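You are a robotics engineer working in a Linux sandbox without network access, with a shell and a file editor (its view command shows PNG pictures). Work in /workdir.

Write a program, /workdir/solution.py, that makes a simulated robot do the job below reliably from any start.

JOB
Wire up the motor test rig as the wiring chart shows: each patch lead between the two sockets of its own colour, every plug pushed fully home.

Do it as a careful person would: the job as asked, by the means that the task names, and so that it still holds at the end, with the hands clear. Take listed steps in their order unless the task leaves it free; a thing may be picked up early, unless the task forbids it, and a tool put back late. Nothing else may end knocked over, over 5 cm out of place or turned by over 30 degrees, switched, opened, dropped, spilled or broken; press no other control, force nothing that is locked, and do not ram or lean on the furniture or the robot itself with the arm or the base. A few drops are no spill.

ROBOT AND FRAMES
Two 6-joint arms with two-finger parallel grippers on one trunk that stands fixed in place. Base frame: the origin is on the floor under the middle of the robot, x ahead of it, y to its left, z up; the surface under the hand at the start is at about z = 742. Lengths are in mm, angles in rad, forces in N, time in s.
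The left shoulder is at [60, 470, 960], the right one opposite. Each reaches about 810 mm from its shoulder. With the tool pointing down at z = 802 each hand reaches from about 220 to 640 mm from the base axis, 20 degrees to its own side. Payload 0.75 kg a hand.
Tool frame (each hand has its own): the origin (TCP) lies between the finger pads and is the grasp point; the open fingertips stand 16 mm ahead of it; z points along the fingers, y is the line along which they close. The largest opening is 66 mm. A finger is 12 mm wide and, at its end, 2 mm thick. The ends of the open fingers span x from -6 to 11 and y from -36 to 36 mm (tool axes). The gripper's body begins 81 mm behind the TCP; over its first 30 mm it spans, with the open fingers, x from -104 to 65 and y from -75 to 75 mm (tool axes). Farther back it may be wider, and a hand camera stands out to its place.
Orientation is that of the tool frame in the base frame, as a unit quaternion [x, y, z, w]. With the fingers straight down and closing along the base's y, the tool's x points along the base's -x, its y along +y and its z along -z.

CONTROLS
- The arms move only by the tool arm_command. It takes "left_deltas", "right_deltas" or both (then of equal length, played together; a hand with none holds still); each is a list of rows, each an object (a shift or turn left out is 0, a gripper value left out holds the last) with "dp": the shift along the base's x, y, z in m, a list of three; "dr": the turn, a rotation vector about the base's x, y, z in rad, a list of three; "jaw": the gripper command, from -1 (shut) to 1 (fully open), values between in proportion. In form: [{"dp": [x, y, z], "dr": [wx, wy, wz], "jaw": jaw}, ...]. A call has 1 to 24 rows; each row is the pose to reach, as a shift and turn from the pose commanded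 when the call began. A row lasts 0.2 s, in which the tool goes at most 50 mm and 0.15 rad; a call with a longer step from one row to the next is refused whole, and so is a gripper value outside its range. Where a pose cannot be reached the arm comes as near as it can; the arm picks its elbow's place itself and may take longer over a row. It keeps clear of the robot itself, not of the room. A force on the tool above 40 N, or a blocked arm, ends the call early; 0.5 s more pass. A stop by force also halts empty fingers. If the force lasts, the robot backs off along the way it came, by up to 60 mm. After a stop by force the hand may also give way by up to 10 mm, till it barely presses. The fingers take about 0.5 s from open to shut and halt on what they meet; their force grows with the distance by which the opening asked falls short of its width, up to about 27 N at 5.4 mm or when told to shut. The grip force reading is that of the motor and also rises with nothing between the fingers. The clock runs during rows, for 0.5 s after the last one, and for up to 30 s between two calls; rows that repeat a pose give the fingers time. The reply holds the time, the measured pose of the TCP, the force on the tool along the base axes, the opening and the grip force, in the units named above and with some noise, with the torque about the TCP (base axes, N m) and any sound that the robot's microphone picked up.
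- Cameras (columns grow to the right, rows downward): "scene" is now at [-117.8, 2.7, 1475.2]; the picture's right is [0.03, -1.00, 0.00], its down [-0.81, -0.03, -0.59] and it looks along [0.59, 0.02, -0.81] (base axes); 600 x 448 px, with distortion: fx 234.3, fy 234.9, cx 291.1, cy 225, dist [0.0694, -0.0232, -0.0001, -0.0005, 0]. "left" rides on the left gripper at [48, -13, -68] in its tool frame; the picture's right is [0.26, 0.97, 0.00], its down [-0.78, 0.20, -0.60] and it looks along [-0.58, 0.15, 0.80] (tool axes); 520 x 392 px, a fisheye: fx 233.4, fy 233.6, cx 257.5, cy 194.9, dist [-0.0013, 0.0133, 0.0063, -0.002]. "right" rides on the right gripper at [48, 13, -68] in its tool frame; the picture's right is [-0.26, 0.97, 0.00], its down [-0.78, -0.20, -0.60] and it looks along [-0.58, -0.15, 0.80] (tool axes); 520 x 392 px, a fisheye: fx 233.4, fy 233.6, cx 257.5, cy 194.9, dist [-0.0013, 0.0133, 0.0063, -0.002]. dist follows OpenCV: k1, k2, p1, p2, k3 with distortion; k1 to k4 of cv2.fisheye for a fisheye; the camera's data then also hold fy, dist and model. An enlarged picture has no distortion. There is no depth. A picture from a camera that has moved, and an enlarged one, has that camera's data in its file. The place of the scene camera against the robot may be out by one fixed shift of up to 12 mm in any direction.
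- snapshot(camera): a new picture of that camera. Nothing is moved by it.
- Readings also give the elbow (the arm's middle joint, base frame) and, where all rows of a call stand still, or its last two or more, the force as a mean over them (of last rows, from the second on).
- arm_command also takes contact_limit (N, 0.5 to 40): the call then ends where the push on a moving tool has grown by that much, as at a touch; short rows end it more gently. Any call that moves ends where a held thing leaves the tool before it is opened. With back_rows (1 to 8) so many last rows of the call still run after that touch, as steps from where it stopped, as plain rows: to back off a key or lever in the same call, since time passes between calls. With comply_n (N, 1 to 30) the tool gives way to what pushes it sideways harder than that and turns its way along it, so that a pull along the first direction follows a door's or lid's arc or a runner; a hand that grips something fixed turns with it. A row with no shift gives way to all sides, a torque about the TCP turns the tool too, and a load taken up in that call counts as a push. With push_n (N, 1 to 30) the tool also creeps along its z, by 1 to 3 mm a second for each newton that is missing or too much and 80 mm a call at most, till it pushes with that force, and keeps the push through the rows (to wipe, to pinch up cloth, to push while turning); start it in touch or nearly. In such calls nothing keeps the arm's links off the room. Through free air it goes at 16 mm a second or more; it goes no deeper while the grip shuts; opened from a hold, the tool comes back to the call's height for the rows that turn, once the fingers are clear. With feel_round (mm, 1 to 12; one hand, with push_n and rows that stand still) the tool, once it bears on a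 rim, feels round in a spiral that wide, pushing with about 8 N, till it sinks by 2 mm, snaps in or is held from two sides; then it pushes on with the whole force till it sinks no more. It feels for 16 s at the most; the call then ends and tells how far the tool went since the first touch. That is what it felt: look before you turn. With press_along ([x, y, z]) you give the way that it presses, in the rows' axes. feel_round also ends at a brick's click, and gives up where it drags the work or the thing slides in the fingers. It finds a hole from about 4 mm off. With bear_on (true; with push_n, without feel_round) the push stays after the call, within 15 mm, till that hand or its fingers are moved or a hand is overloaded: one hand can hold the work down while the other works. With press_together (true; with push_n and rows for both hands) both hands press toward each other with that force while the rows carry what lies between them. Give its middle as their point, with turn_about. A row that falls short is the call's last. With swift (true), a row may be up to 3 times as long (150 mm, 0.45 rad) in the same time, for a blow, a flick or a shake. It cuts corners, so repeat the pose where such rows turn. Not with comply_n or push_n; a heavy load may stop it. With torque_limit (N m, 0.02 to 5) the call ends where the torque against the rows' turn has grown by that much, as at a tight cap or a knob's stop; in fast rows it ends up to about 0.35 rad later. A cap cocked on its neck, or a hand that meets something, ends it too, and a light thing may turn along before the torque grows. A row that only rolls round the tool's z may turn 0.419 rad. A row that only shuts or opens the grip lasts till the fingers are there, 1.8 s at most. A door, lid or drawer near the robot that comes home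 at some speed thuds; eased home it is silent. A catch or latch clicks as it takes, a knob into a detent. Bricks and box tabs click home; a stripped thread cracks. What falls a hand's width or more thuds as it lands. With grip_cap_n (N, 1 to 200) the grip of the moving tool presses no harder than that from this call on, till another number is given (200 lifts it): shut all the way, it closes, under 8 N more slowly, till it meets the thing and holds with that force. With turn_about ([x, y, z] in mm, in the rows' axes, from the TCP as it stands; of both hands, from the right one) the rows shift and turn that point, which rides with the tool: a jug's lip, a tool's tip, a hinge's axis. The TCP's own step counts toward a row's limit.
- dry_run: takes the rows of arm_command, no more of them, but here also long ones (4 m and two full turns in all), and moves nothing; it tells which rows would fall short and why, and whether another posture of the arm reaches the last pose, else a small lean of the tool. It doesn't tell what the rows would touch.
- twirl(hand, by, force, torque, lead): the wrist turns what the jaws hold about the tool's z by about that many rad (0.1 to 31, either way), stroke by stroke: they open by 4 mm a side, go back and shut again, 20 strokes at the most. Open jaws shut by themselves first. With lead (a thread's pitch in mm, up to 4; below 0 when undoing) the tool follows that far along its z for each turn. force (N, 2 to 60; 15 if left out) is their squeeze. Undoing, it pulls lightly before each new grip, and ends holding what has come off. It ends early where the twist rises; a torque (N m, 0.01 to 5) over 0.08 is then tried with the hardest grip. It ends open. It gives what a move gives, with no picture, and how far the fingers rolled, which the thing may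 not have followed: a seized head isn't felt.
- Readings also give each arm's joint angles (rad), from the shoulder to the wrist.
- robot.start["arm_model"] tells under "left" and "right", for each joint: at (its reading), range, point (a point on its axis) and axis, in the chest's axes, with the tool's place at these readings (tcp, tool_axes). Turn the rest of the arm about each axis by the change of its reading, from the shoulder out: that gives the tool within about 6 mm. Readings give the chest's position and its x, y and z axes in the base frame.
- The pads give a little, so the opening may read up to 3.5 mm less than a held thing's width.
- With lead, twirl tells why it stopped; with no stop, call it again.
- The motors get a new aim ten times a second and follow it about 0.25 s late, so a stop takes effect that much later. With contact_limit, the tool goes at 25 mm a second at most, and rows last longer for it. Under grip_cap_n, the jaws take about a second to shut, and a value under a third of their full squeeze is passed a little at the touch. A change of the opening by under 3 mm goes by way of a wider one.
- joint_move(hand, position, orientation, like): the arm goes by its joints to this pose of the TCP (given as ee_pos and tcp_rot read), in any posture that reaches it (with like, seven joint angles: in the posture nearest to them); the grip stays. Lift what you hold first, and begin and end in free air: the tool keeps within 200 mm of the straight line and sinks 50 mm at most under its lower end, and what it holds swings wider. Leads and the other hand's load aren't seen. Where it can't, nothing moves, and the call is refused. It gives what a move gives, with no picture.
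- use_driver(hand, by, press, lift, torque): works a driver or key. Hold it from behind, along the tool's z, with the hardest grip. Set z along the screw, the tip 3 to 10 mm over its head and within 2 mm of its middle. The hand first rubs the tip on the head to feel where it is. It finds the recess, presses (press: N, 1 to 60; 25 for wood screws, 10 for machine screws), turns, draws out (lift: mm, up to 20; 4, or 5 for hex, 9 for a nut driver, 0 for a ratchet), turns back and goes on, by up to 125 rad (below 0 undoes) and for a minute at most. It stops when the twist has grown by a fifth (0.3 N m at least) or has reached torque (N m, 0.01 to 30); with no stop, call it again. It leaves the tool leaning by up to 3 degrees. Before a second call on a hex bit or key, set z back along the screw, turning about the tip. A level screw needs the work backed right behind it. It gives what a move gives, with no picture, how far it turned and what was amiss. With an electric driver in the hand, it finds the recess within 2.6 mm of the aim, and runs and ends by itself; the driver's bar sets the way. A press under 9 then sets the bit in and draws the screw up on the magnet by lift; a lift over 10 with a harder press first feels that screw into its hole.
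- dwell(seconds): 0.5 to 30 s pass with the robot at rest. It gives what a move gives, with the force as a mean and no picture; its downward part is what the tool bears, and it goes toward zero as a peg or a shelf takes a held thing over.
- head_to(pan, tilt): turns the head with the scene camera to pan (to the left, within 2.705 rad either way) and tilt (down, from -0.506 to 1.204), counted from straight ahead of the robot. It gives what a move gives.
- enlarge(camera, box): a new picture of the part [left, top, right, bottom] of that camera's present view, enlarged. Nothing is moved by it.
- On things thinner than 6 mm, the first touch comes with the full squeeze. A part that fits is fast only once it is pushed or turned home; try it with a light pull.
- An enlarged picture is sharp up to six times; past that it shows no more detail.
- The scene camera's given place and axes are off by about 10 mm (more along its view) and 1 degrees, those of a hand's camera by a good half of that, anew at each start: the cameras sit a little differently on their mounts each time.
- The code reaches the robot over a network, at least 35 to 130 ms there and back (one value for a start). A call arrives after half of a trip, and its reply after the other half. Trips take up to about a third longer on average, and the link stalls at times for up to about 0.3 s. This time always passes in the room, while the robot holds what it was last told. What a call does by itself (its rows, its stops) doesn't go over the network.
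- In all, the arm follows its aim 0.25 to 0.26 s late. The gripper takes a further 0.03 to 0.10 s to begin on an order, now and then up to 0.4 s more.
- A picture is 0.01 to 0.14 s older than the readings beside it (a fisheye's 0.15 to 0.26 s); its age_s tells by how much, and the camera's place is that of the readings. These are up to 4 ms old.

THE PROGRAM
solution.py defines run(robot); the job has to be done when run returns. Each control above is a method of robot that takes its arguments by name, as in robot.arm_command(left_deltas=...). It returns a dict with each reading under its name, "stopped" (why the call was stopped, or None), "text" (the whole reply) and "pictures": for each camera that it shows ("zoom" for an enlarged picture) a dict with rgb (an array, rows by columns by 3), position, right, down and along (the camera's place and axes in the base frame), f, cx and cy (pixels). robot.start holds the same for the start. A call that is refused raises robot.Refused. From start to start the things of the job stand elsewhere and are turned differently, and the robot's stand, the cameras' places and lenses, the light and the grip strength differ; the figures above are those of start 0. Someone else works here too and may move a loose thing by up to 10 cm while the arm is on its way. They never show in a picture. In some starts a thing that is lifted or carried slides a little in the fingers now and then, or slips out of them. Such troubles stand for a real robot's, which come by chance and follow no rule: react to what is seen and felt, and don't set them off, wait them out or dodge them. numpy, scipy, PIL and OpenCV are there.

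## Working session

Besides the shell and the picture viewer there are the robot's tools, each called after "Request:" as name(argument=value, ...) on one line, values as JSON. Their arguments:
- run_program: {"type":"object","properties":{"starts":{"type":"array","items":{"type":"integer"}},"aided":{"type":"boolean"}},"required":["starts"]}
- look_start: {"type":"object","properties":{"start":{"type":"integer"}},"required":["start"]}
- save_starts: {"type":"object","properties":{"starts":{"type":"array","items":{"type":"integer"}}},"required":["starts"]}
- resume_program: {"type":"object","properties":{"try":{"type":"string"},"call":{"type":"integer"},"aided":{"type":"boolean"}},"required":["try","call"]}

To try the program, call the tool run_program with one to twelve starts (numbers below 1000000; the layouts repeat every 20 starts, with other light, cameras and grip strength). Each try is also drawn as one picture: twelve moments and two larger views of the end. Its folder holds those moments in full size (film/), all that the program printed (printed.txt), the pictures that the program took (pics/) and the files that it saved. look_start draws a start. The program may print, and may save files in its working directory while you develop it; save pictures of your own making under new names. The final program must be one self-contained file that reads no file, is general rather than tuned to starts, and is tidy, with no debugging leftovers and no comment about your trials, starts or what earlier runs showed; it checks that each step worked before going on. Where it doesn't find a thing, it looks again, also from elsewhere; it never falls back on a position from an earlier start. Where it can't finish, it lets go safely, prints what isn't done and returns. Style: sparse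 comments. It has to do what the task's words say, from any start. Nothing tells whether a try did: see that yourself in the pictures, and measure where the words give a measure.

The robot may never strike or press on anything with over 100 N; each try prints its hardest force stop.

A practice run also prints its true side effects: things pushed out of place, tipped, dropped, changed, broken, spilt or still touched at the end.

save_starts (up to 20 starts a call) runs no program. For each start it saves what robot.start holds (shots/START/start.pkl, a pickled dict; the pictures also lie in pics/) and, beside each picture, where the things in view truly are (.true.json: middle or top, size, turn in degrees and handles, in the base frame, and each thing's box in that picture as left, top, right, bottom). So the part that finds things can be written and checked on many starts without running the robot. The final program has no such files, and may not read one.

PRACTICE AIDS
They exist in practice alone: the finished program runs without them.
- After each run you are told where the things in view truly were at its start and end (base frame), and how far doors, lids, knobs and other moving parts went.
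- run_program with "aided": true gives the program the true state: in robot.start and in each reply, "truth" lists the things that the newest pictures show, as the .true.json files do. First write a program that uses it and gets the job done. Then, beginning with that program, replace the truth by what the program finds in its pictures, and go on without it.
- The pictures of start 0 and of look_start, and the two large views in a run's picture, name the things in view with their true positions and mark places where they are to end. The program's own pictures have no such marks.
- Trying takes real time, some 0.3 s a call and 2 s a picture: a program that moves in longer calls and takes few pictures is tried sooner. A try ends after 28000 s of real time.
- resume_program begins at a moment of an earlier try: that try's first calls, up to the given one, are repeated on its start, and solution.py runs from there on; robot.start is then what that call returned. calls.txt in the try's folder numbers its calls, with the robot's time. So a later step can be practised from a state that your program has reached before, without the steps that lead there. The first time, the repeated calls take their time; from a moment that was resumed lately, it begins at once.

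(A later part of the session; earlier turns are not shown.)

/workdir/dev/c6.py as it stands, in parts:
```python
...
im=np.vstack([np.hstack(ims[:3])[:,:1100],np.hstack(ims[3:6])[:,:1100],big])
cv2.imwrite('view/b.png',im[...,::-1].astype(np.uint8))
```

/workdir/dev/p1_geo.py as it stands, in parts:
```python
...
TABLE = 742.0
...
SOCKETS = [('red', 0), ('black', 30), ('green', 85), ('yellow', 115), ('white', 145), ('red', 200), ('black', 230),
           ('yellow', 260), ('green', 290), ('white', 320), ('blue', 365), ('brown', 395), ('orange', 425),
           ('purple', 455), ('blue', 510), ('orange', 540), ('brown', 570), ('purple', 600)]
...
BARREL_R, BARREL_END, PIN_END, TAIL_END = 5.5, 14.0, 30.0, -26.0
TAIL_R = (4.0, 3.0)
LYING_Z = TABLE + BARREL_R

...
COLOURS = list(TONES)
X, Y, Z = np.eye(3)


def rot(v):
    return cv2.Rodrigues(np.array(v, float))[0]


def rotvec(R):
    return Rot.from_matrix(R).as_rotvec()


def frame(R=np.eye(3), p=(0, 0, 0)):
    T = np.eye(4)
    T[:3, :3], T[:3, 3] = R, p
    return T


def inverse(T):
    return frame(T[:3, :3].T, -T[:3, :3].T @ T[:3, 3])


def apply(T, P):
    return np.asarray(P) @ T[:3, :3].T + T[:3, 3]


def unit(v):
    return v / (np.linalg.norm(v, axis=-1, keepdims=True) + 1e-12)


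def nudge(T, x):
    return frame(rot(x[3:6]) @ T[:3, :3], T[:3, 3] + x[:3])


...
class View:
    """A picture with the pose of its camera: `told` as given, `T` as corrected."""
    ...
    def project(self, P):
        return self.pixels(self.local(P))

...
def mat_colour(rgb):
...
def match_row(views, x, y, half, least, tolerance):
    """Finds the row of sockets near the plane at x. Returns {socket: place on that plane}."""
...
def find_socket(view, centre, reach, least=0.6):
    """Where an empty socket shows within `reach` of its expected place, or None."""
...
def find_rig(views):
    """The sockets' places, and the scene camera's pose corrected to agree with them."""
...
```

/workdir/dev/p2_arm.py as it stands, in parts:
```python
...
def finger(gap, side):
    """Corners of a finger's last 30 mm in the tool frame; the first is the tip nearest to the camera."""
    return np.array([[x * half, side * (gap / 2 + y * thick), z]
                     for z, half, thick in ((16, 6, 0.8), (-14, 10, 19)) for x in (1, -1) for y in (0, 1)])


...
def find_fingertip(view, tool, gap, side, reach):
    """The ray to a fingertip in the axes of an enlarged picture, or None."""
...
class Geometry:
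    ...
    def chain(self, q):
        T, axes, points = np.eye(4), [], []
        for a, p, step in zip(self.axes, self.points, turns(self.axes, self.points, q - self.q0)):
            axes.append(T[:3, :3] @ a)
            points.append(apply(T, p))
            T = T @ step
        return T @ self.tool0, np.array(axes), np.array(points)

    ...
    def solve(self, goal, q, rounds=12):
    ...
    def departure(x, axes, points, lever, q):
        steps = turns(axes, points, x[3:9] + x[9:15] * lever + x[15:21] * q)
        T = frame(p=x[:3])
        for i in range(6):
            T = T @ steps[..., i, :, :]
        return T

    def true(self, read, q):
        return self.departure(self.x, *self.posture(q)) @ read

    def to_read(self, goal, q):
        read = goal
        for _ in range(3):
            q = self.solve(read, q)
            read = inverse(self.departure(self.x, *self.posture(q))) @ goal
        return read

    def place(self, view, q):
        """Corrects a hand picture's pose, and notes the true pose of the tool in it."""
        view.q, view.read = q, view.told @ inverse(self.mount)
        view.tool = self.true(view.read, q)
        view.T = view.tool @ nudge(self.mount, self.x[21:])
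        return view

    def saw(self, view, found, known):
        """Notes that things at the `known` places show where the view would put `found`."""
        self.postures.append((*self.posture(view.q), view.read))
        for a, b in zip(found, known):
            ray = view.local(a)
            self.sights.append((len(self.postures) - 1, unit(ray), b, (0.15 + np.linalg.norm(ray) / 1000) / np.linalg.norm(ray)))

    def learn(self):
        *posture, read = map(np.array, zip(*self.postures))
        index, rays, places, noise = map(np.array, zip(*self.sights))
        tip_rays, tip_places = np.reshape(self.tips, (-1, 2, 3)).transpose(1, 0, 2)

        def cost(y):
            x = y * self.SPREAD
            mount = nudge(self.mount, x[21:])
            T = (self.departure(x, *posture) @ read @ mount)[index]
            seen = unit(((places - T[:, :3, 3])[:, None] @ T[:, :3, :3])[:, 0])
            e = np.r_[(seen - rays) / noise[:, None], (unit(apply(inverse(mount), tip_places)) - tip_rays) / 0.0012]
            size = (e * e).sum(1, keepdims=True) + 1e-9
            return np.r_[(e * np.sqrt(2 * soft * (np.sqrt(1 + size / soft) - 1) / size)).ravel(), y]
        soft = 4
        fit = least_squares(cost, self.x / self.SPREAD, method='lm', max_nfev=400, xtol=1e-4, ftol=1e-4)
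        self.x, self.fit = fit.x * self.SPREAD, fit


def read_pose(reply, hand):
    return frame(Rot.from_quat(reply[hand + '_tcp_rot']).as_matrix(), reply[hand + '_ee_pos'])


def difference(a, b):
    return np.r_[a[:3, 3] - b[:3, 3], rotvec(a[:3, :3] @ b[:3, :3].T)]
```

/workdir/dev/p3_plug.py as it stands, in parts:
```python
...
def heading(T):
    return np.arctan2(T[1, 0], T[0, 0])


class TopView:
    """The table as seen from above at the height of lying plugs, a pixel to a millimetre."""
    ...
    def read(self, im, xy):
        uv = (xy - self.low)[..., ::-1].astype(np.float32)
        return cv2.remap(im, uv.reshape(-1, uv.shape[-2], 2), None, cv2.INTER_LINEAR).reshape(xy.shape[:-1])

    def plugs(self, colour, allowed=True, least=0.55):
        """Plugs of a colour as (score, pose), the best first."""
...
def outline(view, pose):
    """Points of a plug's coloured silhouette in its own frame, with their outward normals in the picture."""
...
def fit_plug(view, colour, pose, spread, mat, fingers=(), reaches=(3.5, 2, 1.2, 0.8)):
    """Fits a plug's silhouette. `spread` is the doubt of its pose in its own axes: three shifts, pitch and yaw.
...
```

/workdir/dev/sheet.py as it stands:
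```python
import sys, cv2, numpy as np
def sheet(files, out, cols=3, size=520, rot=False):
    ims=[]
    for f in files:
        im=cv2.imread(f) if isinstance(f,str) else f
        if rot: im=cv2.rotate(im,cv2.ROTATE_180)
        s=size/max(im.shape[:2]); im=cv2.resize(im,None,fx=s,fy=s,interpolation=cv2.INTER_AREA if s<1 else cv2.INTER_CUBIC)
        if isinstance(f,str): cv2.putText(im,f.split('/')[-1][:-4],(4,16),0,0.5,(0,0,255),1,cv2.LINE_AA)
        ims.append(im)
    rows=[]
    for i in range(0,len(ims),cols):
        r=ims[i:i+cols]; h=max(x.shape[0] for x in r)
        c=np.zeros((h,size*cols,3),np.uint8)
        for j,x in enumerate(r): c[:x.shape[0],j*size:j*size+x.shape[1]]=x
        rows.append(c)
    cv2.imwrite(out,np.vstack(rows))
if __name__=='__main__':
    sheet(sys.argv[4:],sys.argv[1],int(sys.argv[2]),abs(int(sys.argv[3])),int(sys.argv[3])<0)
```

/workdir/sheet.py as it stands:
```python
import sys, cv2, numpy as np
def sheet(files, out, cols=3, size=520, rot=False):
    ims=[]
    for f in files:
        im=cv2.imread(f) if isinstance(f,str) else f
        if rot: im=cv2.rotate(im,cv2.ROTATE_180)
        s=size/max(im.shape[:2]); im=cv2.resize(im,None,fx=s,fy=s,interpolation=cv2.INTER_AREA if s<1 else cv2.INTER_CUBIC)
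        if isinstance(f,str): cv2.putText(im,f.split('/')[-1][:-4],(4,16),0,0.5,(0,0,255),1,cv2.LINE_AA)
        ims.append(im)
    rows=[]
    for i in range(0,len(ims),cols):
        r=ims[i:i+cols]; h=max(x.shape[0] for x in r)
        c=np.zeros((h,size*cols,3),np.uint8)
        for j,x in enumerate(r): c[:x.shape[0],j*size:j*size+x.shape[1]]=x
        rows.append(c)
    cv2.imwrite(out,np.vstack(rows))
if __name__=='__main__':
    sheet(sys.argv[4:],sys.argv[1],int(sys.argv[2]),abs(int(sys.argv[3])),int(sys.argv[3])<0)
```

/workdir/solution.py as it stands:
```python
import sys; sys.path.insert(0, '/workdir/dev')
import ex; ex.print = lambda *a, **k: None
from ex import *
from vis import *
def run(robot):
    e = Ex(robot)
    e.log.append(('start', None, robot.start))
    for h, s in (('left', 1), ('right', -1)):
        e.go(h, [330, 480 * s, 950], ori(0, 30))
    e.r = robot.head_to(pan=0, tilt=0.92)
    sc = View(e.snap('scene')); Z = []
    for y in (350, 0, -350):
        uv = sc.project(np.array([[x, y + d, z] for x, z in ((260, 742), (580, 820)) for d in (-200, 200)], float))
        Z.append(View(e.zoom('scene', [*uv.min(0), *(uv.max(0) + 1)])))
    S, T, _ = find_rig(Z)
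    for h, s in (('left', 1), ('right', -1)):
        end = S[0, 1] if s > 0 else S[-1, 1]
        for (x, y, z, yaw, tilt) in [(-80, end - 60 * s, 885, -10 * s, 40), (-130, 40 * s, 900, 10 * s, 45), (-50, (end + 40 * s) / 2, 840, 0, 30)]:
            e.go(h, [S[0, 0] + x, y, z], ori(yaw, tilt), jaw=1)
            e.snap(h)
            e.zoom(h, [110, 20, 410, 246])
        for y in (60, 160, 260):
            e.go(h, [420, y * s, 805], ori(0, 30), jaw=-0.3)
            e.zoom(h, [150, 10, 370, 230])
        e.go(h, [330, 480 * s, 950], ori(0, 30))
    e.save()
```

```bash
cd /workdir; cat > dev/p4_hand.py <<'E'
from p3_plug import *
#--


def attitude(yaw=0.0, tilt=TILT, roll=0.0):
    """Fingers down, leaning forward by `tilt` and sideways by `roll`."""
    return rot(Z * yaw) @ rot(X * roll) @ rot(-Y * tilt) @ np.diag([-1.0, 1, -1])


def enlarge(robot, camera, lens, pose, points, margin=0):
    lens.T = pose
    uv, size = lens.project(np.asarray(points, float)), np.array(lens.rgb.shape[1::-1])
    low, high = np.clip(uv.min(0) - margin, 0, size - 40), np.clip(uv.max(0) + margin, 40, size)
    box = [int(v) for v in (*low, *np.maximum(high, low + 40))]
    return View(robot.enlarge(camera=camera, box=box)['pictures']['zoom'])


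class Arm(Geometry):
    """Moves a hand to true poses, making up for the sag and the friction of its joints."""
    PLAY = np.array([3.5, 12, 10.5, 4, 2.5, 5]) / 1000

    def __init__(self, robot, hand):
        super().__init__(robot.start, hand)
        self.robot, self.hand, self.side = robot, hand, 1 if hand == 'left' else -1
        self.lens = View(robot.start['pictures'][hand])
        self.slack = np.zeros(6)
        self.update(robot.start)

    def update(self, reply):
        self.read = read_pose(reply, self.hand)
        self.q = np.array(reply[self.hand + '_joint angles'])[self.JOINTS]
        self.gap = reply[self.hand + '_finger_gap']
        self.force = np.array(reply.get(self.hand + '_mean force') or reply[self.hand + '_wrist_force'])
        self.reply = reply

    @property
    def pose(self):
        return self.true(self.read, self.q)

    def lead(self, q, slack):
        """How far the command has to lie from the pose that it is to hold."""
        T, axes, points = self.chain(q)
        elbow, wrist, tool = (np.cross(axes, c - points)[:, 2] / 1e6 for c in (points[2], points[4], T[:3, 3]))
        sag = np.array([0, 75 * elbow[1] - 46 * wrist[1] + 46 * tool[1], 46 * wrist[2] + 2 * tool[2], 55 * tool[3], 62 * tool[4], 0])
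        return np.c_[np.cross(axes, T[:3, 3] - points), axes].T @ (sag + slack * self.PLAY)

    def move(self, *goals, gap=None, speed=1.0, rest=1, **options):
        """Goes through the goals on straight lines. Returns why the robot stopped early, if it did."""
        path, at, q = [], self.read, self.q
        for goal in goals:
            goal = self.to_read(goal, q)
            d = difference(goal, at)
            size = max(np.linalg.norm(d[:3]) / 34, np.linalg.norm(d[3:]) / 0.1) / speed
            steps = np.r_[0.5, np.ones(int(size)), 0.5, 0.2] if size > 1 else np.ones(1)
            for share in np.cumsum(steps) / steps.sum():
                T = nudge(at, d * share)
                q = self.solve(T, q, 4)
                path.append((T, q))
            at = goal
        short = np.linalg.norm(at[:3, 3] - self.read[:3, 3]) < 45
        path += path[-1:] * rest
        last, q = nudge(self.read, self.lead(self.q, self.slack)), self.solve(self.read, self.q, 2)
        for first in range(0, len(path), 24):
            rows = []
            for T, q_next in path[first:first + 24]:
                self.slack = np.where(np.abs(q_next - q) > 4e-4, np.sign(q_next - q), self.slack)
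                q, aim = q_next, nudge(T, self.lead(q_next, self.slack))
                d = difference(aim, last)
                rows.append(dict(dp=list(d[:3] / 1000), dr=list(d[3:])))
                if gap is not None:
                    rows[-1]['jaw'] = gap / 33 - 1
            self.update(self.robot.arm_command(**{self.hand + '_deltas': rows}, **options))
            last = aim
            note('move', hand=self.hand, goal=at, read=self.read, q=self.q, slack=self.slack, rows=rows, reply=self.reply)  #dbg
            if self.reply['stopped']:
                return self.reply['stopped']
        if short:
            self.slack = np.clip(self.slack + (q - self.solve(self.read, self.q, 2)) / self.PLAY, -1, 1)
        return None

    def settle(self, goal, point, tolerance, tries=4):
        """Corrects until a point fixed in the tool is where the goal puts it, within a tolerance for each axis."""
        for _ in range(tries):
            miss = apply(goal, point) - apply(self.pose, point)
            log('  settle', miss, self.slack)  #dbg
            if (np.abs(miss) < tolerance).all():
                return True
            self.move(goal)
        return (np.abs(apply(goal, point) - apply(self.pose, point)) < 2 * np.asarray(tolerance)).all()

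    def grip(self, gap):
        self.update(self.robot.arm_command(**{self.hand + '_deltas': [dict(jaw=gap / 33 - 1)]}))

    def snapshot(self):
        return self.place(View(self.robot.snapshot(camera=self.hand)['pictures'][self.hand]), self.q)

    def zoom(self, points, margin=0):
        eye = self.pose @ nudge(self.mount, self.x[21:])
        return self.place(enlarge(self.robot, self.hand, self.lens, eye, points, margin), self.q)

    def fingers(self, view):
        """Each finger's corners, and whether it is the one on the far side from the camera."""
        return [(apply(view.tool, finger(self.gap, side)), side == self.side) for side in (1, -1)]

    def see_tips(self, view, reach):
        rays = [(find_fingertip(view, view.tool, self.gap, side, reach), finger(self.gap, side)[0]) for side in (1, -1)]
        if all(ray is not None for ray, _ in rays):
            self.tips += rays
            return True
        return False
E
sed -i 's/^LYING_Z = TABLE + BARREL_R/LYING_Z = TABLE + BARREL_R\nTILT = np.radians(30)/' dev/p1_geo.py
python3 - <<'E'
s=open('/workdir/dev/p1_geo.py').read()
s=s.replace("X, Y, Z = np.eye(3)\n","""X, Y, Z = np.eye(3)
import pickle, time, os  #dbg
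np.set_printoptions(precision=2, suppress=True, linewidth=220)  #dbg
DBG = dict(file=None, log=None, t=0)  #dbg
def note(kind, **data):  #dbg
    if 'reply' in data: DBG['t'] = data['reply']['clock']; data['reply'] = {k: v for k, v in data['reply'].items() if k != 'pictures'}  #dbg
    if DBG['file']: pickle.dump((kind, DBG['t'], data), DBG['file']); DBG['file'].flush()  #dbg
def log(*a):  #dbg
    print('%6.1f' % DBG['t'], *a, file=DBG['log'], flush=True)  #dbg
""")
open('/workdir/dev/p1_geo.py','w').write(s)
s=open('/workdir/dev/p2_arm.py').read()
a=s.index("    def learn(self):"); b=s.index("def read_pose")
s=s[:a]+'''    def learn(self):
        tip_rays, tip_places = np.reshape(self.tips, (-1, 2, 3)).transpose(1, 0, 2)
        if self.sights:
            *posture, read = map(np.array, zip(*self.postures))
            index, rays, places, noise = map(np.array, zip(*self.sights))

        def cost(y):
            x = y * self.SPREAD
            mount = nudge(self.mount, x[21:])
            e = (unit(apply(inverse(mount), tip_places)) - tip_rays) / 0.001
            if self.sights:
                T = (self.departure(x, *posture) @ read @ mount)[index]
                seen = unit(((places - T[:, :3, 3])[:, None] @ T[:, :3, :3])[:, 0])
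                e = np.r_[(seen - rays) / noise[:, None], e]
            size = (e * e).sum(1, keepdims=True) / 4 + 1e-9
            return np.r_[(e * np.sqrt(2 * (np.sqrt(1 + size) - 1) / size)).ravel(), y]
        fit = least_squares(cost, self.x / self.SPREAD, xtol=1e-4, ftol=1e-4, max_nfev=30)
        self.x = fit.x * self.SPREAD
        self.fit = fit  #dbg


'''+s[b:]
open('/workdir/dev/p2_arm.py','w').write(s)
E
cat > dev/p5_job.py <<'E'
from p4_hand import *
#--

OPEN = 21.0
TIP = np.array([PIN_END, 0, 0])


def grasp_pose(plug, tilt=TILT):
    """The tool's pose with the fingertips on the table on both sides of a lying plug's barrel."""
    R = attitude(heading(plug), tilt)
    corner = plug[:3, 3] - 2.7 * rot(Z * heading(plug))[:, 0] - BARREL_R * Z
    return frame(R, corner - R @ [6, 0, 16])


def shifted(T, d):
    return frame(p=d) @ T


def box_round(pose, low, high):
    return apply(pose, [[x, y, z] for x in (low[0], high[0]) for y in (low[1], high[1]) for z in (low[2], high[2])])


class Job:
    def __init__(self, robot):
        self.robot = robot
        self.arms = [Arm(robot, 'left'), Arm(robot, 'right')]
        self.lens = View(robot.start['pictures']['scene'])

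    def park(self, arm):
        arm.move(frame(attitude(), (330, 480 * arm.side, 950)), gap=OPEN, rest=0)

    def scene_views(self, eye):
        views = [enlarge(self.robot, 'scene', self.lens, eye, box_round(frame(), (260, y - 200, TABLE), (580, y + 200, TABLE))
                         + [[0, 0, 0]] * 4 * 1 + [[0, 0, 0]] * 0 if False else [[x, y + d, z] for x, z in ((250, TABLE), (580, 820)) for d in (-200, 200)])
                 for y in (350, 0, -350)]
        return views

    def survey(self):
        for arm in self.arms:
            self.park(arm)
        self.robot.head_to(pan=0, tilt=0.92)
        self.eye = View(self.robot.snapshot(camera='scene')['pictures']['scene']).told
        views = self.scene_views(self.eye)
        self.S, self.eye = find_rig(views)
        for v in views:
            v.T = self.eye
        self.top = TopView(views, (230, -560), (620, 540))
        self.views = views

    def see_sockets(self, arm, view, reach):
        near = [k for k, s in enumerate(self.S) if unit(s - view.T[:3, 3])[0] > 0.55]
        found = {k: find_socket(view, self.S[k], reach) for k in near}
        found = {k: p for k, p in found.items() if p is not None}
        if found:
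            arm.saw(view, found.values(), self.S[list(found)])
        return found

    def calibrate(self, arm):
        side, face = arm.side, self.S[0, 0]
        end = self.S[0 if side > 0 else -1, 1]
        tips = np.r_[finger(OPEN, 1)[:1], finger(OPEN, -1)[:1]]
        for y in (300, 220, 140):
            arm.move(frame(attitude(0, 0.1), (340, y * side, 880)), gap=OPEN)
            view = arm.zoom(apply(arm.pose, tips), 55)
            note('tips', view=view, hand=arm.hand, gap=arm.gap)  #dbg
            if arm.see_tips(view, 14):
                arm.learn()
                arm.tips = []
                if arm.see_tips(arm.place(view, arm.q), 2):
                    arm.learn()
                    break
        log(arm.hand, 'mount', arm.x[21:24])  #dbg
        stations = [(-100, end - 50 * side, 870, -0.2, 45), (-130, 50 * side, 860, 0.3, 45), (-60, end / 2, 840, -0.35, 35),
                    (-60, 50 * side, 840, -0.2, 35), (-55, end - 30 * side, 840, 0.3, 30)]
        views = []
        for n, (x, y, z, yaw, tilt) in enumerate(stations):
            arm.move(frame(attitude(yaw * side, np.radians(tilt)), (face + x, y, z)), gap=66, rest=3)
            view = arm.snapshot()
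            views.append(view)
            if n < 2:
                found = match_row([view], face, view.T[1, 3], 260, 4, 4)
                if found:
                    arm.saw(view, found.values(), self.S[list(found)])
            else:
                found = self.see_sockets(arm, view, 8)
            log(arm.hand, 'station', n, len(found), np.mean([found[k] - self.S[k] for k in found], 0) if found else '')  #dbg
            note('station', view=view, hand=arm.hand)  #dbg
            arm.learn()
        arm.postures, arm.sights = [], []
        for view in views:
            self.see_sockets(arm, arm.place(view, view.q), 3)
        arm.learn()
        e = np.linalg.norm(arm.fit.fun[:-27].reshape(-1, 3), axis=1); x = arm.x  #dbg
        log(arm.hand, len(e), 'res %.1f %.1f' % (np.median(e), e.max()), 'b', x[:3], 'dq', np.degrees(x[3:9]), 'fl', np.degrees(x[10:14]), 'g', x[15:21] * 100, 'm', x[21:24], np.degrees(x[24:]))  #dbg
        self.park(arm)

    def pick(self, arm, colour, plug):
        grasp = grasp_pose(plug)
        hover = shifted(grasp, 38 * Z)
        arm.move(shifted(hover, 60 * Z), hover, gap=OPEN, rest=2)
        view = arm.zoom(np.r_[box_round(plug, (-45, -25, 0), (35, 25, 0)), apply(arm.pose, finger(OPEN, 1)[:1]), apply(arm.pose, finger(OPEN, -1)[:1])], 20)
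        mat = mat_colour(view.rgb)
        seen, share = fit_plug(view, colour, plug, np.array([4, 4, 2, 0.03, 0.08]), mat, arm.fingers(view), (5, 3, 1.5, 0.8))
        note('hover', view=view, hand=arm.hand, colour=colour, plug=plug, seen=seen, gap=arm.gap)  #dbg
        log('hover', colour, 'share %.2f' % share, 'shift', seen[:3, 3] - plug[:3, 3], np.degrees(rotvec(seen[:3, :3] @ plug[:3, :3].T)), 'tips', arm.see_tips(view, 2))  #dbg
        grasp = grasp_pose(seen)
        arm.move(shifted(grasp, 9 * Z))
        arm.settle(shifted(grasp, 9 * Z), np.zeros(3), (1.5, 1.5, 3))
        arm.move(shifted(grasp, 5 * Z), rest=0)
        stop = arm.move(shifted(grasp, -4 * Z), contact_limit=6, rest=0)
        log('down', bool(stop), 'miss', arm.pose[:3, 3] - grasp[:3, 3], 'tip z', apply(arm.pose, [6, 0, 16])[2] - TABLE, arm.force)  #dbg
        arm.grip(0)
        held = inverse(arm.pose) @ seen
        log('shut', arm.gap, arm.pose[:3, 3] - grasp[:3, 3], held[:3, 3], arm.force)  #dbg
        held = inverse(frame(attitude(), apply(frame(p=-grasp[:3, 3]), arm.pose[:3, 3]) * Z + grasp_pose(frame())[:3, 3]))
        arm.move(shifted(arm.pose, 50 * Z), rest=0)
        return held, mat

    def plug_in(self, arm, k, held, mat, mode):
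        colour, socket = SOCKETS[k][0], self.S[k]

        def goal(off):
            return frame(p=socket + off - TIP) @ inverse(held)
        look = goal(np.array([-32, -8.0 * arm.side, 0]))
        arm.move(shifted(look, np.array([-20, 0, 40])), look, rest=2)
        for n in range(2):
            view = arm.zoom(np.r_[box_round(arm.pose @ held, (-32, -6, -6), (30, 6, 6)), box_round(frame(p=socket), (0, -14, -14), (0, 14, 14))], 4)
            seen, share = fit_plug(view, colour, view.tool @ held, np.array([2, 0.5, 1.5, 0.08, 0.012]), mat, arm.fingers(view))
            found = find_socket(view, socket, 5, 0.4)
            note('held', view=view, hand=arm.hand, colour=colour, held=held, seen=seen, gap=arm.gap, socket=socket, found=found, mat=mat)  #dbg
            log('held share %.2f' % share, (inverse(view.tool @ held) @ seen)[:3, 3], np.degrees(rotvec((inverse(view.tool @ held) @ seen)[:3, :3])), 'socket', None if found is None else found - socket)  #dbg
            held = inverse(view.tool) @ seen
            if found is not None and n == 0:
                socket = found
            if n == 0:
                tip = apply(held, TIP)
                arm.move(goal(-9 * X))
                arm.settle(goal(-9 * X), tip, (2, 0.7, 0.7))
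                arm.move(goal(-4 * X))
                arm.settle(goal(-4 * X), tip, (2, 0.4, 0.4))
        if mode == 0:
            for depth in (0, 4, 8, 12, 16, 16, 16, 16, 16):
                stop = arm.move(goal(depth * X if depth < 16 else (apply(arm.pose, tip) - socket)[0] * X + 6 * X), rest=2)
                log('push', depth, stop, apply(arm.pose, tip) - socket, arm.force, arm.gap, {k: v for k, v in arm.reply.items() if 'sound' in k or 'hear' in k})  #dbg
                note('push', view=arm.zoom(np.r_[box_round(arm.pose @ held, (-32, -6, -6), (30, 6, 6))], 10), held=held, hand=arm.hand)  #dbg
        else:
            arm.update(self.robot.arm_command(**{arm.hand + '_deltas': [dict()] * 3}, push_n=15 if mode == 1 else 22, press_along=[1, 0, 0], feel_round=3))
            note('move', reply=arm.reply)  #dbg
            log('feel', arm.reply['stopped'], apply(arm.pose, tip) - socket, arm.force, arm.gap, [l for l in arm.reply['text'].split('\n') if not l.startswith(('left', 'right', 'chest', 'head'))])  #dbg
            note('push', view=arm.zoom(np.r_[box_round(arm.pose @ held, (-32, -6, -6), (30, 6, 6))], 10), held=held, hand=arm.hand)  #dbg
        arm.grip(OPEN)
        log('open', apply(arm.pose, tip) - socket, arm.force)  #dbg
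        arm.move(shifted(arm.pose, np.array([-8, 0, 35])), rest=2)
        view = arm.zoom(box_round(frame(p=socket), (-50, -25, -10), (0, 25, 15)), 4)
        seen, share = fit_plug(view, colour, frame(p=socket - BARREL_END * X), np.array([3, 0.7, 0.7, 0.03, 0.03]), mat, arm.fingers(view))
        note('after', view=view, hand=arm.hand, colour=colour, seen=seen, socket=socket, gap=arm.gap, mat=mat)  #dbg
        log('after %.2f' % share, seen[:3, 3] - socket + BARREL_END * X, np.degrees(rotvec(seen[:3, :3])))  #dbg
        arm.move(shifted(arm.pose, np.array([-30, 0, 60])), rest=0)


def run(robot):
    DBG['file'], DBG['log'] = open('notes.pkl', 'wb'), open('log.txt', 'w')  #dbg
    job = Job(robot)
    job.survey()
    for arm in job.arms:
        job.calibrate(arm)
    for mode, (colour, k, a) in enumerate([('green', 2, 0), ('purple', 17, 1), ('red', 0, 0)]):
        plug = job.top.plugs(colour)[0][1]
        view = min(job.views, key=lambda v: np.abs(v.project(plug[:3, 3]) - np.array(v.rgb.shape[1::-1]) / 2).max())
        plug, share = fit_plug(view, colour, plug, np.array([3, 2, 0.3, 0.02, 0.15]), job.top.mat)
        held, mat = job.pick(job.arms[a], colour, plug)
        job.plug_in(job.arms[a], k, held, mat, mode)
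        job.park(job.arms[a])
    job.scene_views(job.eye)
E
python3 - <<'E'
s=open('/workdir/dev/p5_job.py').read()
a=s.index("        views = [enlarge(self.robot, 'scene'"); b=s.index("    def survey")
s=s[:a]+'''        return [enlarge(self.robot, 'scene', self.lens, eye, [[x, y + d, z] for x, z in ((250, TABLE), (580, 820)) for d in (-200, 200)])
                for y in (350, 0, -350)]

'''+s[b:]
open('/workdir/dev/p5_job.py','w').write(s)
E
cat > build.py <<'E'
import sys,glob
final='final' in sys.argv
out=''
for f in sorted(glob.glob('/workdir/dev/p[0-9]_*.py')):
    s=open(f).read()
    if '#--\n' in s: s=s.split('#--\n',1)[1]
    out+=s
if final: out=''.join(l for l in out.splitlines(True) if not l.rstrip().endswith('#dbg'))
open('/workdir/solution.py','w').write(out)
compile(out,'solution.py','exec'); print(len(out.splitlines()),'lines')
E
python3 build.py
python3 - <<'E'
import pickle
st=pickle.load(open('/workdir/shots/0/start.pkl','rb')); print([k for k in st])
E
```

```text
807 lines
['stopped', 'text', 'clock', 'left_ee_pos', 'left_tcp_rot', 'left_wrist_force', 'left_ft_torque', 'left_finger_gap', 'left_gripper_force', 'left_joint angles', 'left_elbow', 'right_ee_pos', 'right_tcp_rot', 'right_wrist_force', 'right_ft_torque', 'right_finger_gap', 'right_gripper_force', 'right_joint angles', 'right_elbow', 'chest position', 'chest axes', 'head pan, tilt', 'pictures', 'arm_model']
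```

Request:
run_program(starts=[0])

```text
start 0: the program crashed; ended at 11 s after 9 calls; force stops 0; side effects: none; picture: runs/007_start0/film.png
truly, at the start (base frame, mm): red patch lead middle [354.0, 150.0, 746.0]; red plug middle [465.0, 140.0, 748.0], turned -100.0 degrees; red plug middle [463.0, 117.0, 748.0], turned -102.0 degrees; black patch lead middle [308.0, 363.0, 744.0]; black plug middle [423.0, 370.0, 748.0], turned -97.0 degrees; black plug middle [417.0, 328.0, 748.0], turned -97.0 degrees; yellow patch lead middle [313.0, -54.0, 744.0]; yellow plug middle [422.0, -19.0, 748.0], turned -83.0 degrees; yellow plug middle [427.0, -61.0, 748.0], turned -83.0 degrees; green patch lead middle [333.0, 207.0, 745.0]; green plug middle [444.0, 245.0, 748.0], turned -80.0 degrees; green plug middle [441.0, 212.0, 748.0], turned -75.0 degrees; white patch lead middle [342.0, 52.0, 744.0]; white plug middle [456.0, 67.0, 748.0], turned -93.0 degrees; white plug middle [453.0, 25.0, 748.0], turned -93.0 degrees; blue patch lead middle [361.0, -247.0, 748.0]
truly, at the end (base frame, mm): red patch lead middle [354.0, 150.0, 746.0]; red plug middle [465.0, 140.0, 748.0], turned -100.0 degrees; red plug middle [463.0, 117.0, 748.0], turned -102.0 degrees; black patch lead middle [308.0, 363.0, 744.0]; black plug middle [423.0, 370.0, 748.0], turned -97.0 degrees; black plug middle [417.0, 328.0, 748.0], turned -97.0 degrees; yellow patch lead middle [313.0, -54.0, 744.0]; yellow plug middle [422.0, -19.0, 748.0], turned -83.0 degrees; yellow plug middle [427.0, -61.0, 748.0], turned -83.0 degrees; green patch lead middle [333.0, 207.0, 745.0]; green plug middle [444.0, 245.0, 748.0], turned -80.0 degrees; green plug middle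 [441.0, 212.0, 748.0], turned -75.0 degrees; white patch lead middle [342.0, 52.0, 744.0]; white plug middle [456.0, 67.0, 748.0], turned -93.0 degrees; white plug middle [453.0, 25.0, 748.0], turned -93.0 degrees; blue patch lead middle [361.0, -247.0, 748.0]
Traceback (most recent call last):
  File "solution.py", line 799, in run
    job.calibrate(arm)
    ~~~~~~~~~~~~~^^^^^
  File "solution.py", line 698, in calibrate
    note('tips', view=view, hand=arm.hand, gap=arm.gap)  #dbg
    ~~~~^^^^^^^^^^^^^^^^^^^^^^^^^^^^^^^^^^^^^^^^^^^^^^^
  File "solution.py", line 32, in note
    if DBG['file']: pickle.dump((kind, DBG['t'], data), DBG['file']); DBG['file'].flush()  #dbg
                    ~~~~~~~~~~~^^^^^^^^^^^^^^^^^^^^^^^^^^^^^^^^^^^^^
_pickle.PicklingError: Can't pickle <class '<run_path>.View'>: import of module '<run_path>' failed
```

```bash
cd /workdir; python3 - <<'E'
s=open('dev/p1_geo.py').read()
s=s.replace("    if DBG['file']: pickle.dump(","    data = {k: dict(v.__dict__, isview=1) if isinstance(v, View) else [dict(w.__dict__, isview=1) for w in v] if k == 'views' else v for k, v in data.items()}  #dbg\n    if DBG['file']: pickle.dump(")
open('dev/p1_geo.py','w').write(s)
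E
cat > dev/rd.py <<'E'
import pickle,glob,sys
from p5_job import *
def V(d):
    v=View.__new__(View); v.__dict__.update(d); return v
def notes(path,kinds=None):
    f=open(path+'/notes.pkl','rb')
    while True:
        try: k,t,d=pickle.load(f)
        except Exception: return
        if kinds and k not in kinds: continue
        for a in d:
            if isinstance(d[a],dict) and d[a].get('isview'): d[a]=V(d[a])
            if a=='views': d[a]=[V(w) for w in d[a]]
        yield k,t,d
def draw(view,poses,size=330,text='',flip=True,extra=()):
    im=np.clip(255*(view.rgb/255.)**0.8,0,255).astype(np.uint8).copy()
    for pose,col in poses:
        if pose is None: continue
        P,n,_=outline(view,pose)
        for p in view.project(apply(pose,np.r_[P,[[PIN_END,0,0]]])): cv2.circle(im,tuple(map(int,np.round(p))),2,col,-1)
    for P in extra:
        if P is not None: cv2.drawMarker(im,tuple(map(int,np.round(view.project(P)))),(0,255,255),0,14,1)
    if flip: im=im[::-1,::-1]
    k=size/max(im.shape[:2]); im=cv2.resize(im,None,fx=k,fy=k,interpolation=cv2.INTER_AREA)
    out=np.zeros((size,size,3),np.uint8); out[:im.shape[0],:im.shape[1]]=im[:size,:size]
    cv2.putText(out,text,(3,size-6),0,0.45,(255,0,255),1,cv2.LINE_AA); return out
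def tile(ims,cols,name='view/b.png'):
    ims=ims+[np.zeros_like(ims[0])]*(-len(ims)%cols)
    cv2.imwrite(name,np.vstack([np.hstack(ims[i:i+cols]) for i in range(0,len(ims),cols)])[...,::-1])
E
python3 build.py
```

```text
808 lines
```

Request:
run_program(starts=[0])

```text
start 0: the program ran to its end; ended at 158 s after 132 calls; force stops 0; side effects: none; picture: runs/008_start0/film.png
truly, at the start (base frame, mm): red patch lead middle [354.0, 150.0, 746.0]; red plug middle [465.0, 140.0, 748.0], turned -100.0 degrees; red plug middle [463.0, 117.0, 748.0], turned -102.0 degrees; black patch lead middle [308.0, 363.0, 744.0]; black plug middle [423.0, 370.0, 748.0], turned -97.0 degrees; black plug middle [417.0, 328.0, 748.0], turned -97.0 degrees; yellow patch lead middle [313.0, -54.0, 744.0]; yellow plug middle [422.0, -19.0, 748.0], turned -83.0 degrees; yellow plug middle [427.0, -61.0, 748.0], turned -83.0 degrees; green patch lead middle [333.0, 207.0, 745.0]; green plug middle [444.0, 245.0, 748.0], turned -80.0 degrees; green plug middle [441.0, 212.0, 748.0], turned -75.0 degrees; white patch lead middle [342.0, 52.0, 744.0]; white plug middle [456.0, 67.0, 748.0], turned -93.0 degrees; white plug middle [453.0, 25.0, 748.0], turned -93.0 degrees; blue patch lead middle [361.0, -247.0, 748.0]
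truly, at the end (base frame, mm): red patch lead middle [385.0, 218.0, 756.0]; red plug middle [508.0, 270.0, 784.0], turned -90.0 degrees; red plug middle [464.0, 115.0, 748.0], turned -120.0 degrees; black patch lead middle [308.0, 363.0, 744.0]; black plug middle [423.0, 370.0, 748.0], turned -97.0 degrees; black plug middle [417.0, 328.0, 748.0], turned -97.0 degrees; yellow patch lead middle [313.0, -54.0, 744.0]; yellow plug middle [422.0, -19.0, 748.0], turned -83.0 degrees; yellow plug middle [427.0, -61.0, 748.0], turned -83.0 degrees; green patch lead middle [403.0, 235.0, 761.0]; green plug middle [496.0, 274.0, 748.0], turned 122.0 degrees; green plug middle [502.0, 185.0, 784.0], turned -91.0 degrees; white patch lead middle [342.0, 52.0, 744.0]; white plug middle [456.0, 67.0, 748.0], turned -93.0 degrees; white plug middle [453.0, 25.0, 748.0], turned -93.0 degrees; blue patch lead middle [363.0, -251.0, 748.0]
```

```bash
cd /workdir; cat runs/008_start0/log.txt | cut -c1-330
```

```text
  12.2 left mount [ 2.49  2.26 -8.16]
  15.5 left station 0 10 [ 0.   26.17 10.32]
  18.6 left station 1 12 [0.   3.97 0.5 ]
  21.9 left station 2 5 [ 0.   -0.93  1.54]
  24.4 left station 3 11 [ 0.   -0.35 -1.42]
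  27.4 left station 4 5 [ 0.    1.59 -1.68]
  27.4 left 45 res 0.7 2.3 b [ -3.52 -18.23  -4.04] dq [-0.21  0.13 -0.36 -0.35 -0.14 -2.92] fl [ 0.21 -0.43 -0.7  -0.58] g [-0.35 -0.04  0.11 -0.61 -0.14  0.1 ] m [ 2.37  3.61 -9.48] [0.8  0.35 0.01]
  33.4 right mount [-2.66 -0.54  4.39]
  36.7 right station 0 8 [ 0.   27.87 11.94]
  40.4 right station 1 11 [ 0.   -6.31 15.77]
  43.7 right station 2 9 [0.   1.63 0.12]
  46.3 right station 3 10 [ 0.   -0.28 -0.55]
  49.6 right station 4 6 [ 0.   -1.63  1.04]
  49.6 right 47 res 0.3 1.2 b [  0.75 -17.04  -4.08] dq [-1.13 -0.87  0.28  4.93 -1.37 -2.33] fl [ 0.04 -0.93 -0.06 -0.59] g [-0.35 -0.18  0.18  0.1  -0.45  0.04] m [-1.94 -1.21  3.7 ] [-0.48 -0.22 -0.15]
  57.1 hover green share 0.80 shift [-1.6  -0.48  2.88] [-1.22  4.59  0.46] tips True
  58.2   settle [-2.96  2.66 -1.98] [ 1.    0.87  0.32 -1.   -1.    1.  ]
  59.1   settle [-2.02  1.96 -1.25] [ 1.   -1.    1.   -1.    0.25  0.35]
  60.1   settle [ 0.68 -0.99  0.58] [ 1.   -0.93  0.51  0.48  1.   -1.  ]
  62.2 down False miss [-1.   -0.37 -3.83] tip z -0.9684048256950746 [-0.3 -1.3  4.6]
  62.2 shut 10.1 [-1.22  2.17 -3.76] [-1.48 -2.46  9.62] [-2.43  1.2   7.49]
  67.4 held share 0.82 [ 1.51 -0.24 -0.97] [-0.    2.33  0.19] socket [ 0.   -0.16  0.9 ]
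  68.4   settle [-0.51  0.35 -0.88] [-0.78  1.   -0.95 -1.   -0.46  1.  ]
  69.4   settle [ 2.13 -1.68  1.97] [ 0.89  1.    0.34 -1.    1.    0.17]
  70.4   settle [-0.44 -0.57  0.71] [ 0.71  0.72 -0.77  0.24 -1.   -1.  ]
  71.4   settle [ 1.59 -0.91  2.54] [-1.   -1.    0.67  0.65 -0.88 -1.  ]
  73.3   settle [-0.8   0.75 -0.77] [-1.    0.92 -0.67  1.    0.07 -1.  ]
  74.3   settle [ 1.1  -1.4   1.45] [-0.79 -1.    0.54  1.   -0.67 -1.  ]
  75.3   settle [-0.79  0.85 -0.97] [ 1.   -1.   -0.37 -1.    0.01  1.  ]
  76.2   settle [-0.13 -0.06 -0.19] [ 1.   -0.92  0.69  1.    0.59 -0.37]
  76.2 held share 0.70 [ 0.85 -0.03 -0.07] [ 0.   -1.39 -0.17] socket None
  77.5 push 0 None [-2.16 -1.29 -0.51] [-6.99  4.17  2.26] 9.9 {}
  78.8 push 4 None [-1.39 -1.18 -1.95] [-13.01   5.77   5.46] 9.9 {}
  80.0 push 8 None [-0.09 -1.65 -6.69] [-17.13   7.15   5.86] 10.1 {}
  81.2 push 12 None [ 6.37 -0.63 -6.85] [-19.8    7.96   5.91] 10.1 {}
  82.5 push 16 None [ 7.33 -0.8  -7.1 ] [-18.94   5.01   0.54] 10.1 {}
  83.7 push 16 None [ 7.53 -0.84 -7.06] [-20.52   5.5   -4.86] 10.1 {}
  85.0 push 16 None [ 8.06 -0.61 -6.14] [-23.43   5.19  -3.5 ] 10.1 {}
  86.2 push 16 None [ 8.24 -0.74 -5.05] [-27.65   7.96  -5.79] 9.9 {}
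  87.5 push 16 None [ 8.75 -0.81 -4.48] [-28.91   7.52  -4.51] 10.1 {}
  87.5 open [25.55 -2.57 10.22] [-17.39   1.26  -6.49]
  90.4 after 0.33 [-3.39  0.92  4.61] [ 0.   -7.49  0.22]
  98.7 hover purple share 0.87 shift [-0.53  0.19  3.14] [-0.1   4.51 -0.72] tips True
  99.7   settle [-2.67 -1.79 -2.42] [ 1.    1.   -0.39 -1.    0.45  1.  ]
 100.7   settle [-0.19  0.16  0.31] [ 1.    0.95  0.82  1.    1.   -1.  ]
 103.0 down False miss [-0.39  2.1  -3.43] tip z -0.28306321643435695 [-0.9  0.8  5. ]
 103.0 shut 10.1 [-0.06 -1.94 -3.77] [-0.98  1.95  9.37] [-1.19 -0.92  6.59]
 107.9 held share 0.82 [ 2.4   0.04 -0.74] [ 0.   -0.03 -1.81] socket [0.   1.15 2.35]
 109.0   settle [-0.87  1.15 -0.2 ] [ 0.29  1.   -0.99  0.95  0.86 -1.  ]
 110.0   settle [-0.81  1.62  0.06] [ 1.    0.97 -0.75 -1.    1.    1.  ]
 110.9   settle [2.09 0.78 1.76] [ 1.    0.98  0.24  1.    1.   -0.54]
 111.9   settle [0.66 0.16 0.38] [ 0.39  0.96 -1.    1.    0.65 -1.  ]
 112.9   settle [ 0.82 -2.18  0.42] [-1.    0.89 -1.    1.    0.25 -1.  ]
 113.8   settle [-0.43  0.73 -0.68] [-0.03 -0.84 -0.67 -1.   -1.    1.  ]
 114.9   settle [1.41 1.92 1.3 ] [ 1.    1.    0.25  1.    0.73 -1.  ]
 115.9   settle [0.48 0.31 0.44] [ 0.72  0.96 -0.94 -0.72 -0.7   0.05]
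 116.9 held share 0.70 [ 0.91 -0.26 -0.65] [ 0.   -0.11 -0.26] socket None
 120.5 feel stopped in row 3 (right hand): it sank and bears again, or is held from two sides; the commanded pose is now the measured one [14.37  0.45 -1.  ] [-9.42 -2.09  1.47] 9.9 ['clock: 120.5', 'the right tool went since the first touch: [15.4, 0.3, -1.5]', 'heard: snap', 'stopped in row 3 (right hand): it sank and bears ag
 120.5 open [15.55  0.09 -0.09] [1.33 0.49 0.61]
 123.3 after 0.57 [-1.44  0.46  1.98] [ 0.   -3.94  1.35]
 131.9 hover red share 0.82 shift [-0.69  0.2   3.4 ] [ 0.83  5.17 -2.91] tips True
 133.0   settle [ 0.72 -0.7  -0.76] [-1.    1.    0.63 -0.98 -1.   -0.15]
 135.0 down False miss [ 0.05 -0.32 -4.09] tip z -0.6933274727845173 [ 0.9 -1.6  2.2]
 135.0 shut 9.9 [ 0.41  0.15 -4.4 ] [-0.92 -0.21  8.6 ] [-0.37 -0.12  3.8 ]
 140.3 held share 0.87 [ 1.16 -0.23 -2.14] [-0.    3.51  0.4 ] socket [0.   0.03 0.76]
 141.4   settle [ 0.74 -0.2  -0.24] [-1.  1. -1. -1. -1.  1.]
 142.4   settle [ 0.02  0.5  -0.65] [-1.    1.   -0.83 -0.18 -1.   -0.51]
 143.3   settle [ 2.26 -2.07  2.67] [-0.49  0.91  0.19  1.    0.48 -1.  ]
 144.3   settle [-2.2  -0.04 -1.16] [ 1.   -1.   -0.46  0.42  0.79  0.27]
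 145.3   settle [ 1.26 -0.67  0.9 ] [ 1.   -0.9   0.52 -0.74  0.56  1.  ]
 146.3 held share 0.71 [ 0.8   0.09 -0.08] [ 0.   -1.19 -0.06] socket None
 151.3 feel stopped in row 3 (left hand): it sank and bears again, or is held from two sides; the commanded pose is now the measured one [12.76 -0.8  -2.02] [-12.52   4.7    2.67] 9.9 ['clock: 151.3', 'the left tool went since the first touch: [15.7, 1.0, 1.7]', 'heard: snap', 'stopped in row 3 (left hand): it sank and bears aga
 151.3 open [13.84 -0.9  -1.28] [ 0.55 -0.3   0.65]
 154.1 after 0.47 [-1.07 -0.07  2.13] [ 0.   -5.12 -0.34]
```

```bash
cd /workdir; cat > dev/v1.py <<'E'
import sys; sys.path.insert(0,'dev')
from rd import *
ims=[]
for k,t,d in notes(sys.argv[1],('hover','held','after')):
    ims.append(draw(d['view'],[(d['seen'],(255,255,0))],380,'%s %.0f'%(k,t),extra=[d.get('found'),d.get('socket')]))
tile(ims,4)
E
python3 dev/v1.py runs/008_start0; ls runs/008_start0/pics | tail -6;  python3 sheet.py view/a.png 2 600 $(ls runs/008_start0/pics/*zoom.png | tail -3 | sed -n '1p;2p')
```

```text
153_zoom.json
153_zoom.png
154_zoom.json
154_zoom.png
155_zoom.json
155_zoom.png
```

View /workdir/view/b.png

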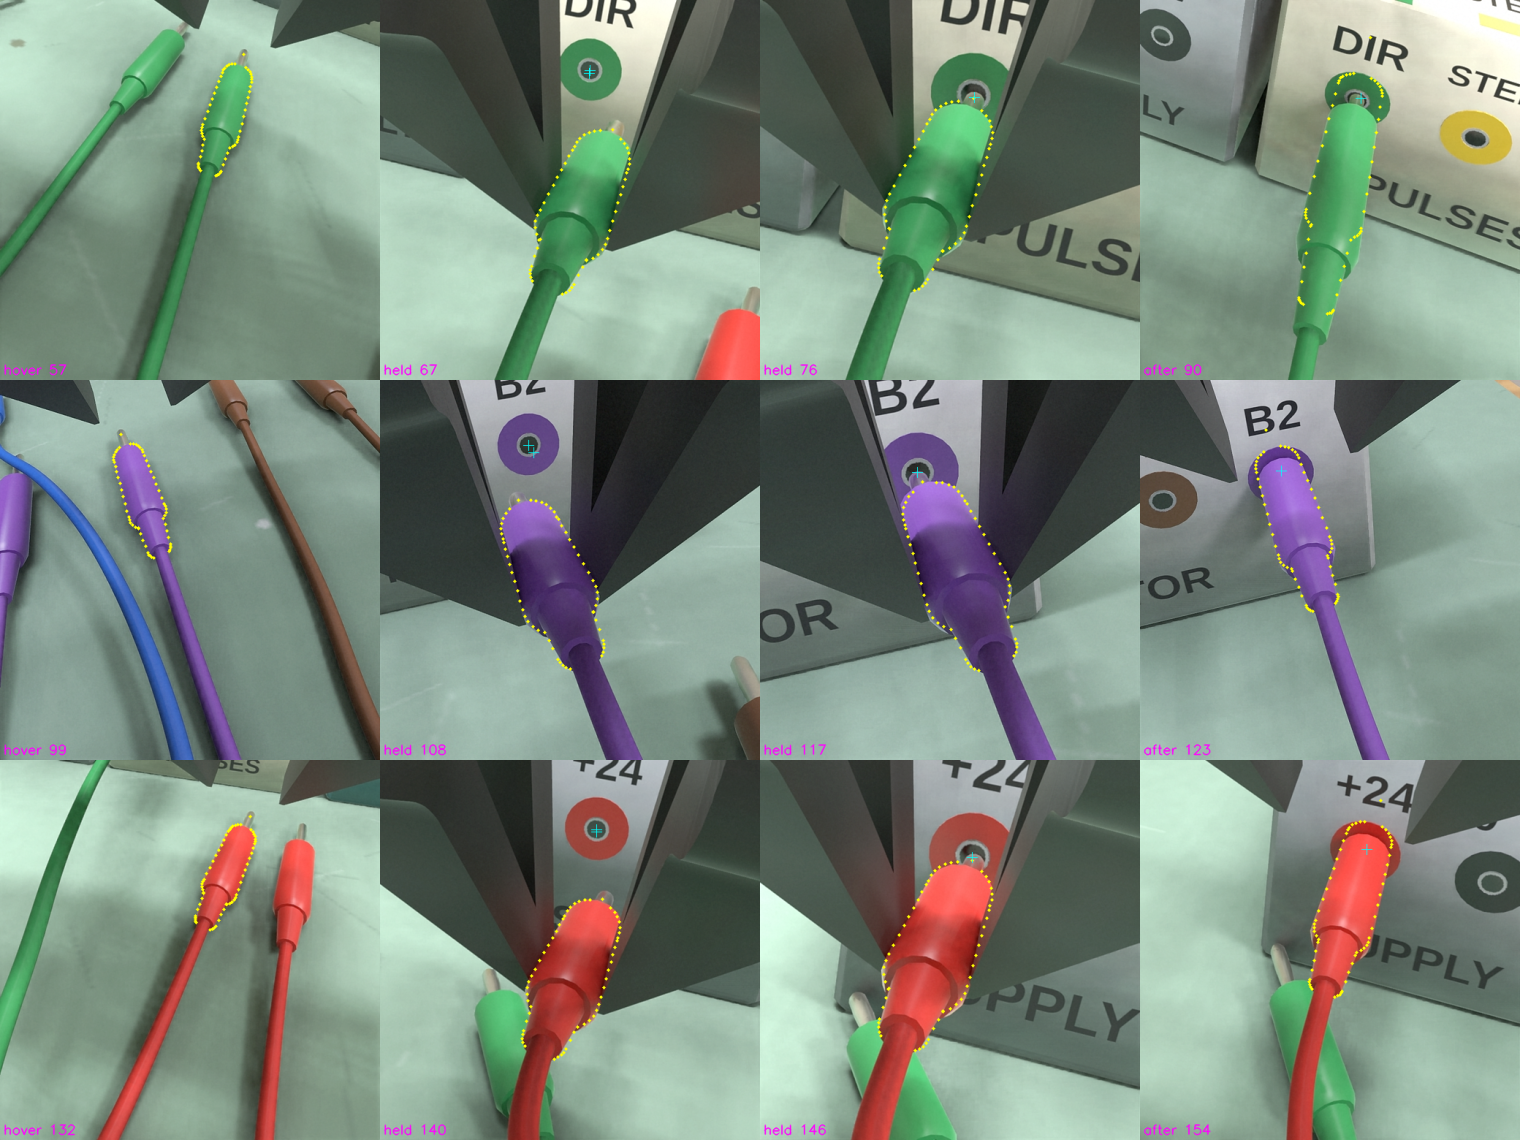

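View /workdir/view/a.png

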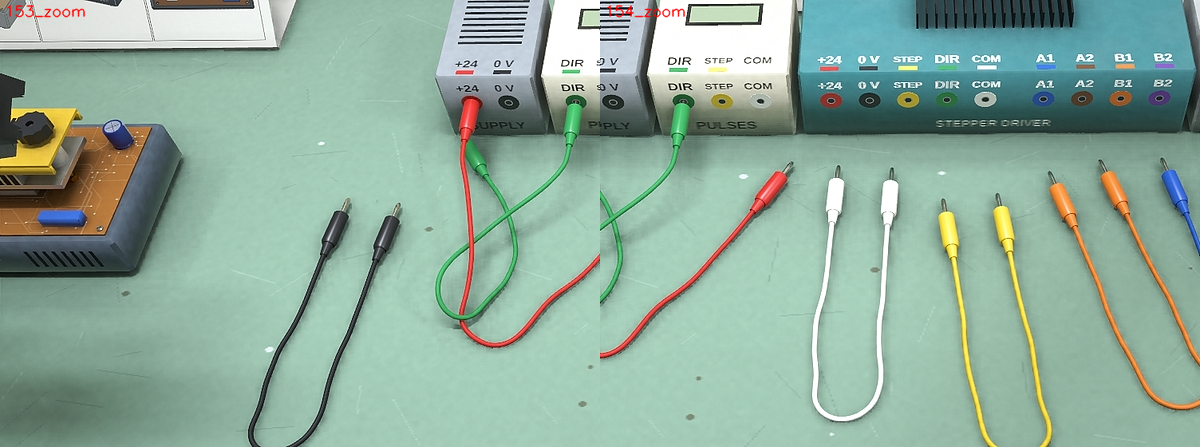

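```bash
cd /workdir; ls runs/008_start0/film; python3 -c "
import cv2,glob,numpy as np
f=sorted(glob.glob('runs/008_start0/film/*'))
print([cv2.imread(x).shape for x in f[:2]], cv2.imread('runs/008_start0/film.png').shape)"
```

```text
00_0s.png
01_7s.png
02_24s.png
03_37s.png
04_50s.png
05_62s.png
06_79s.png
07_90s.png
08_104s.png
09_116s.png
10_140s.png
11_158s.png
[(400, 640, 3), (400, 640, 3)] (1000, 1280, 3)
```

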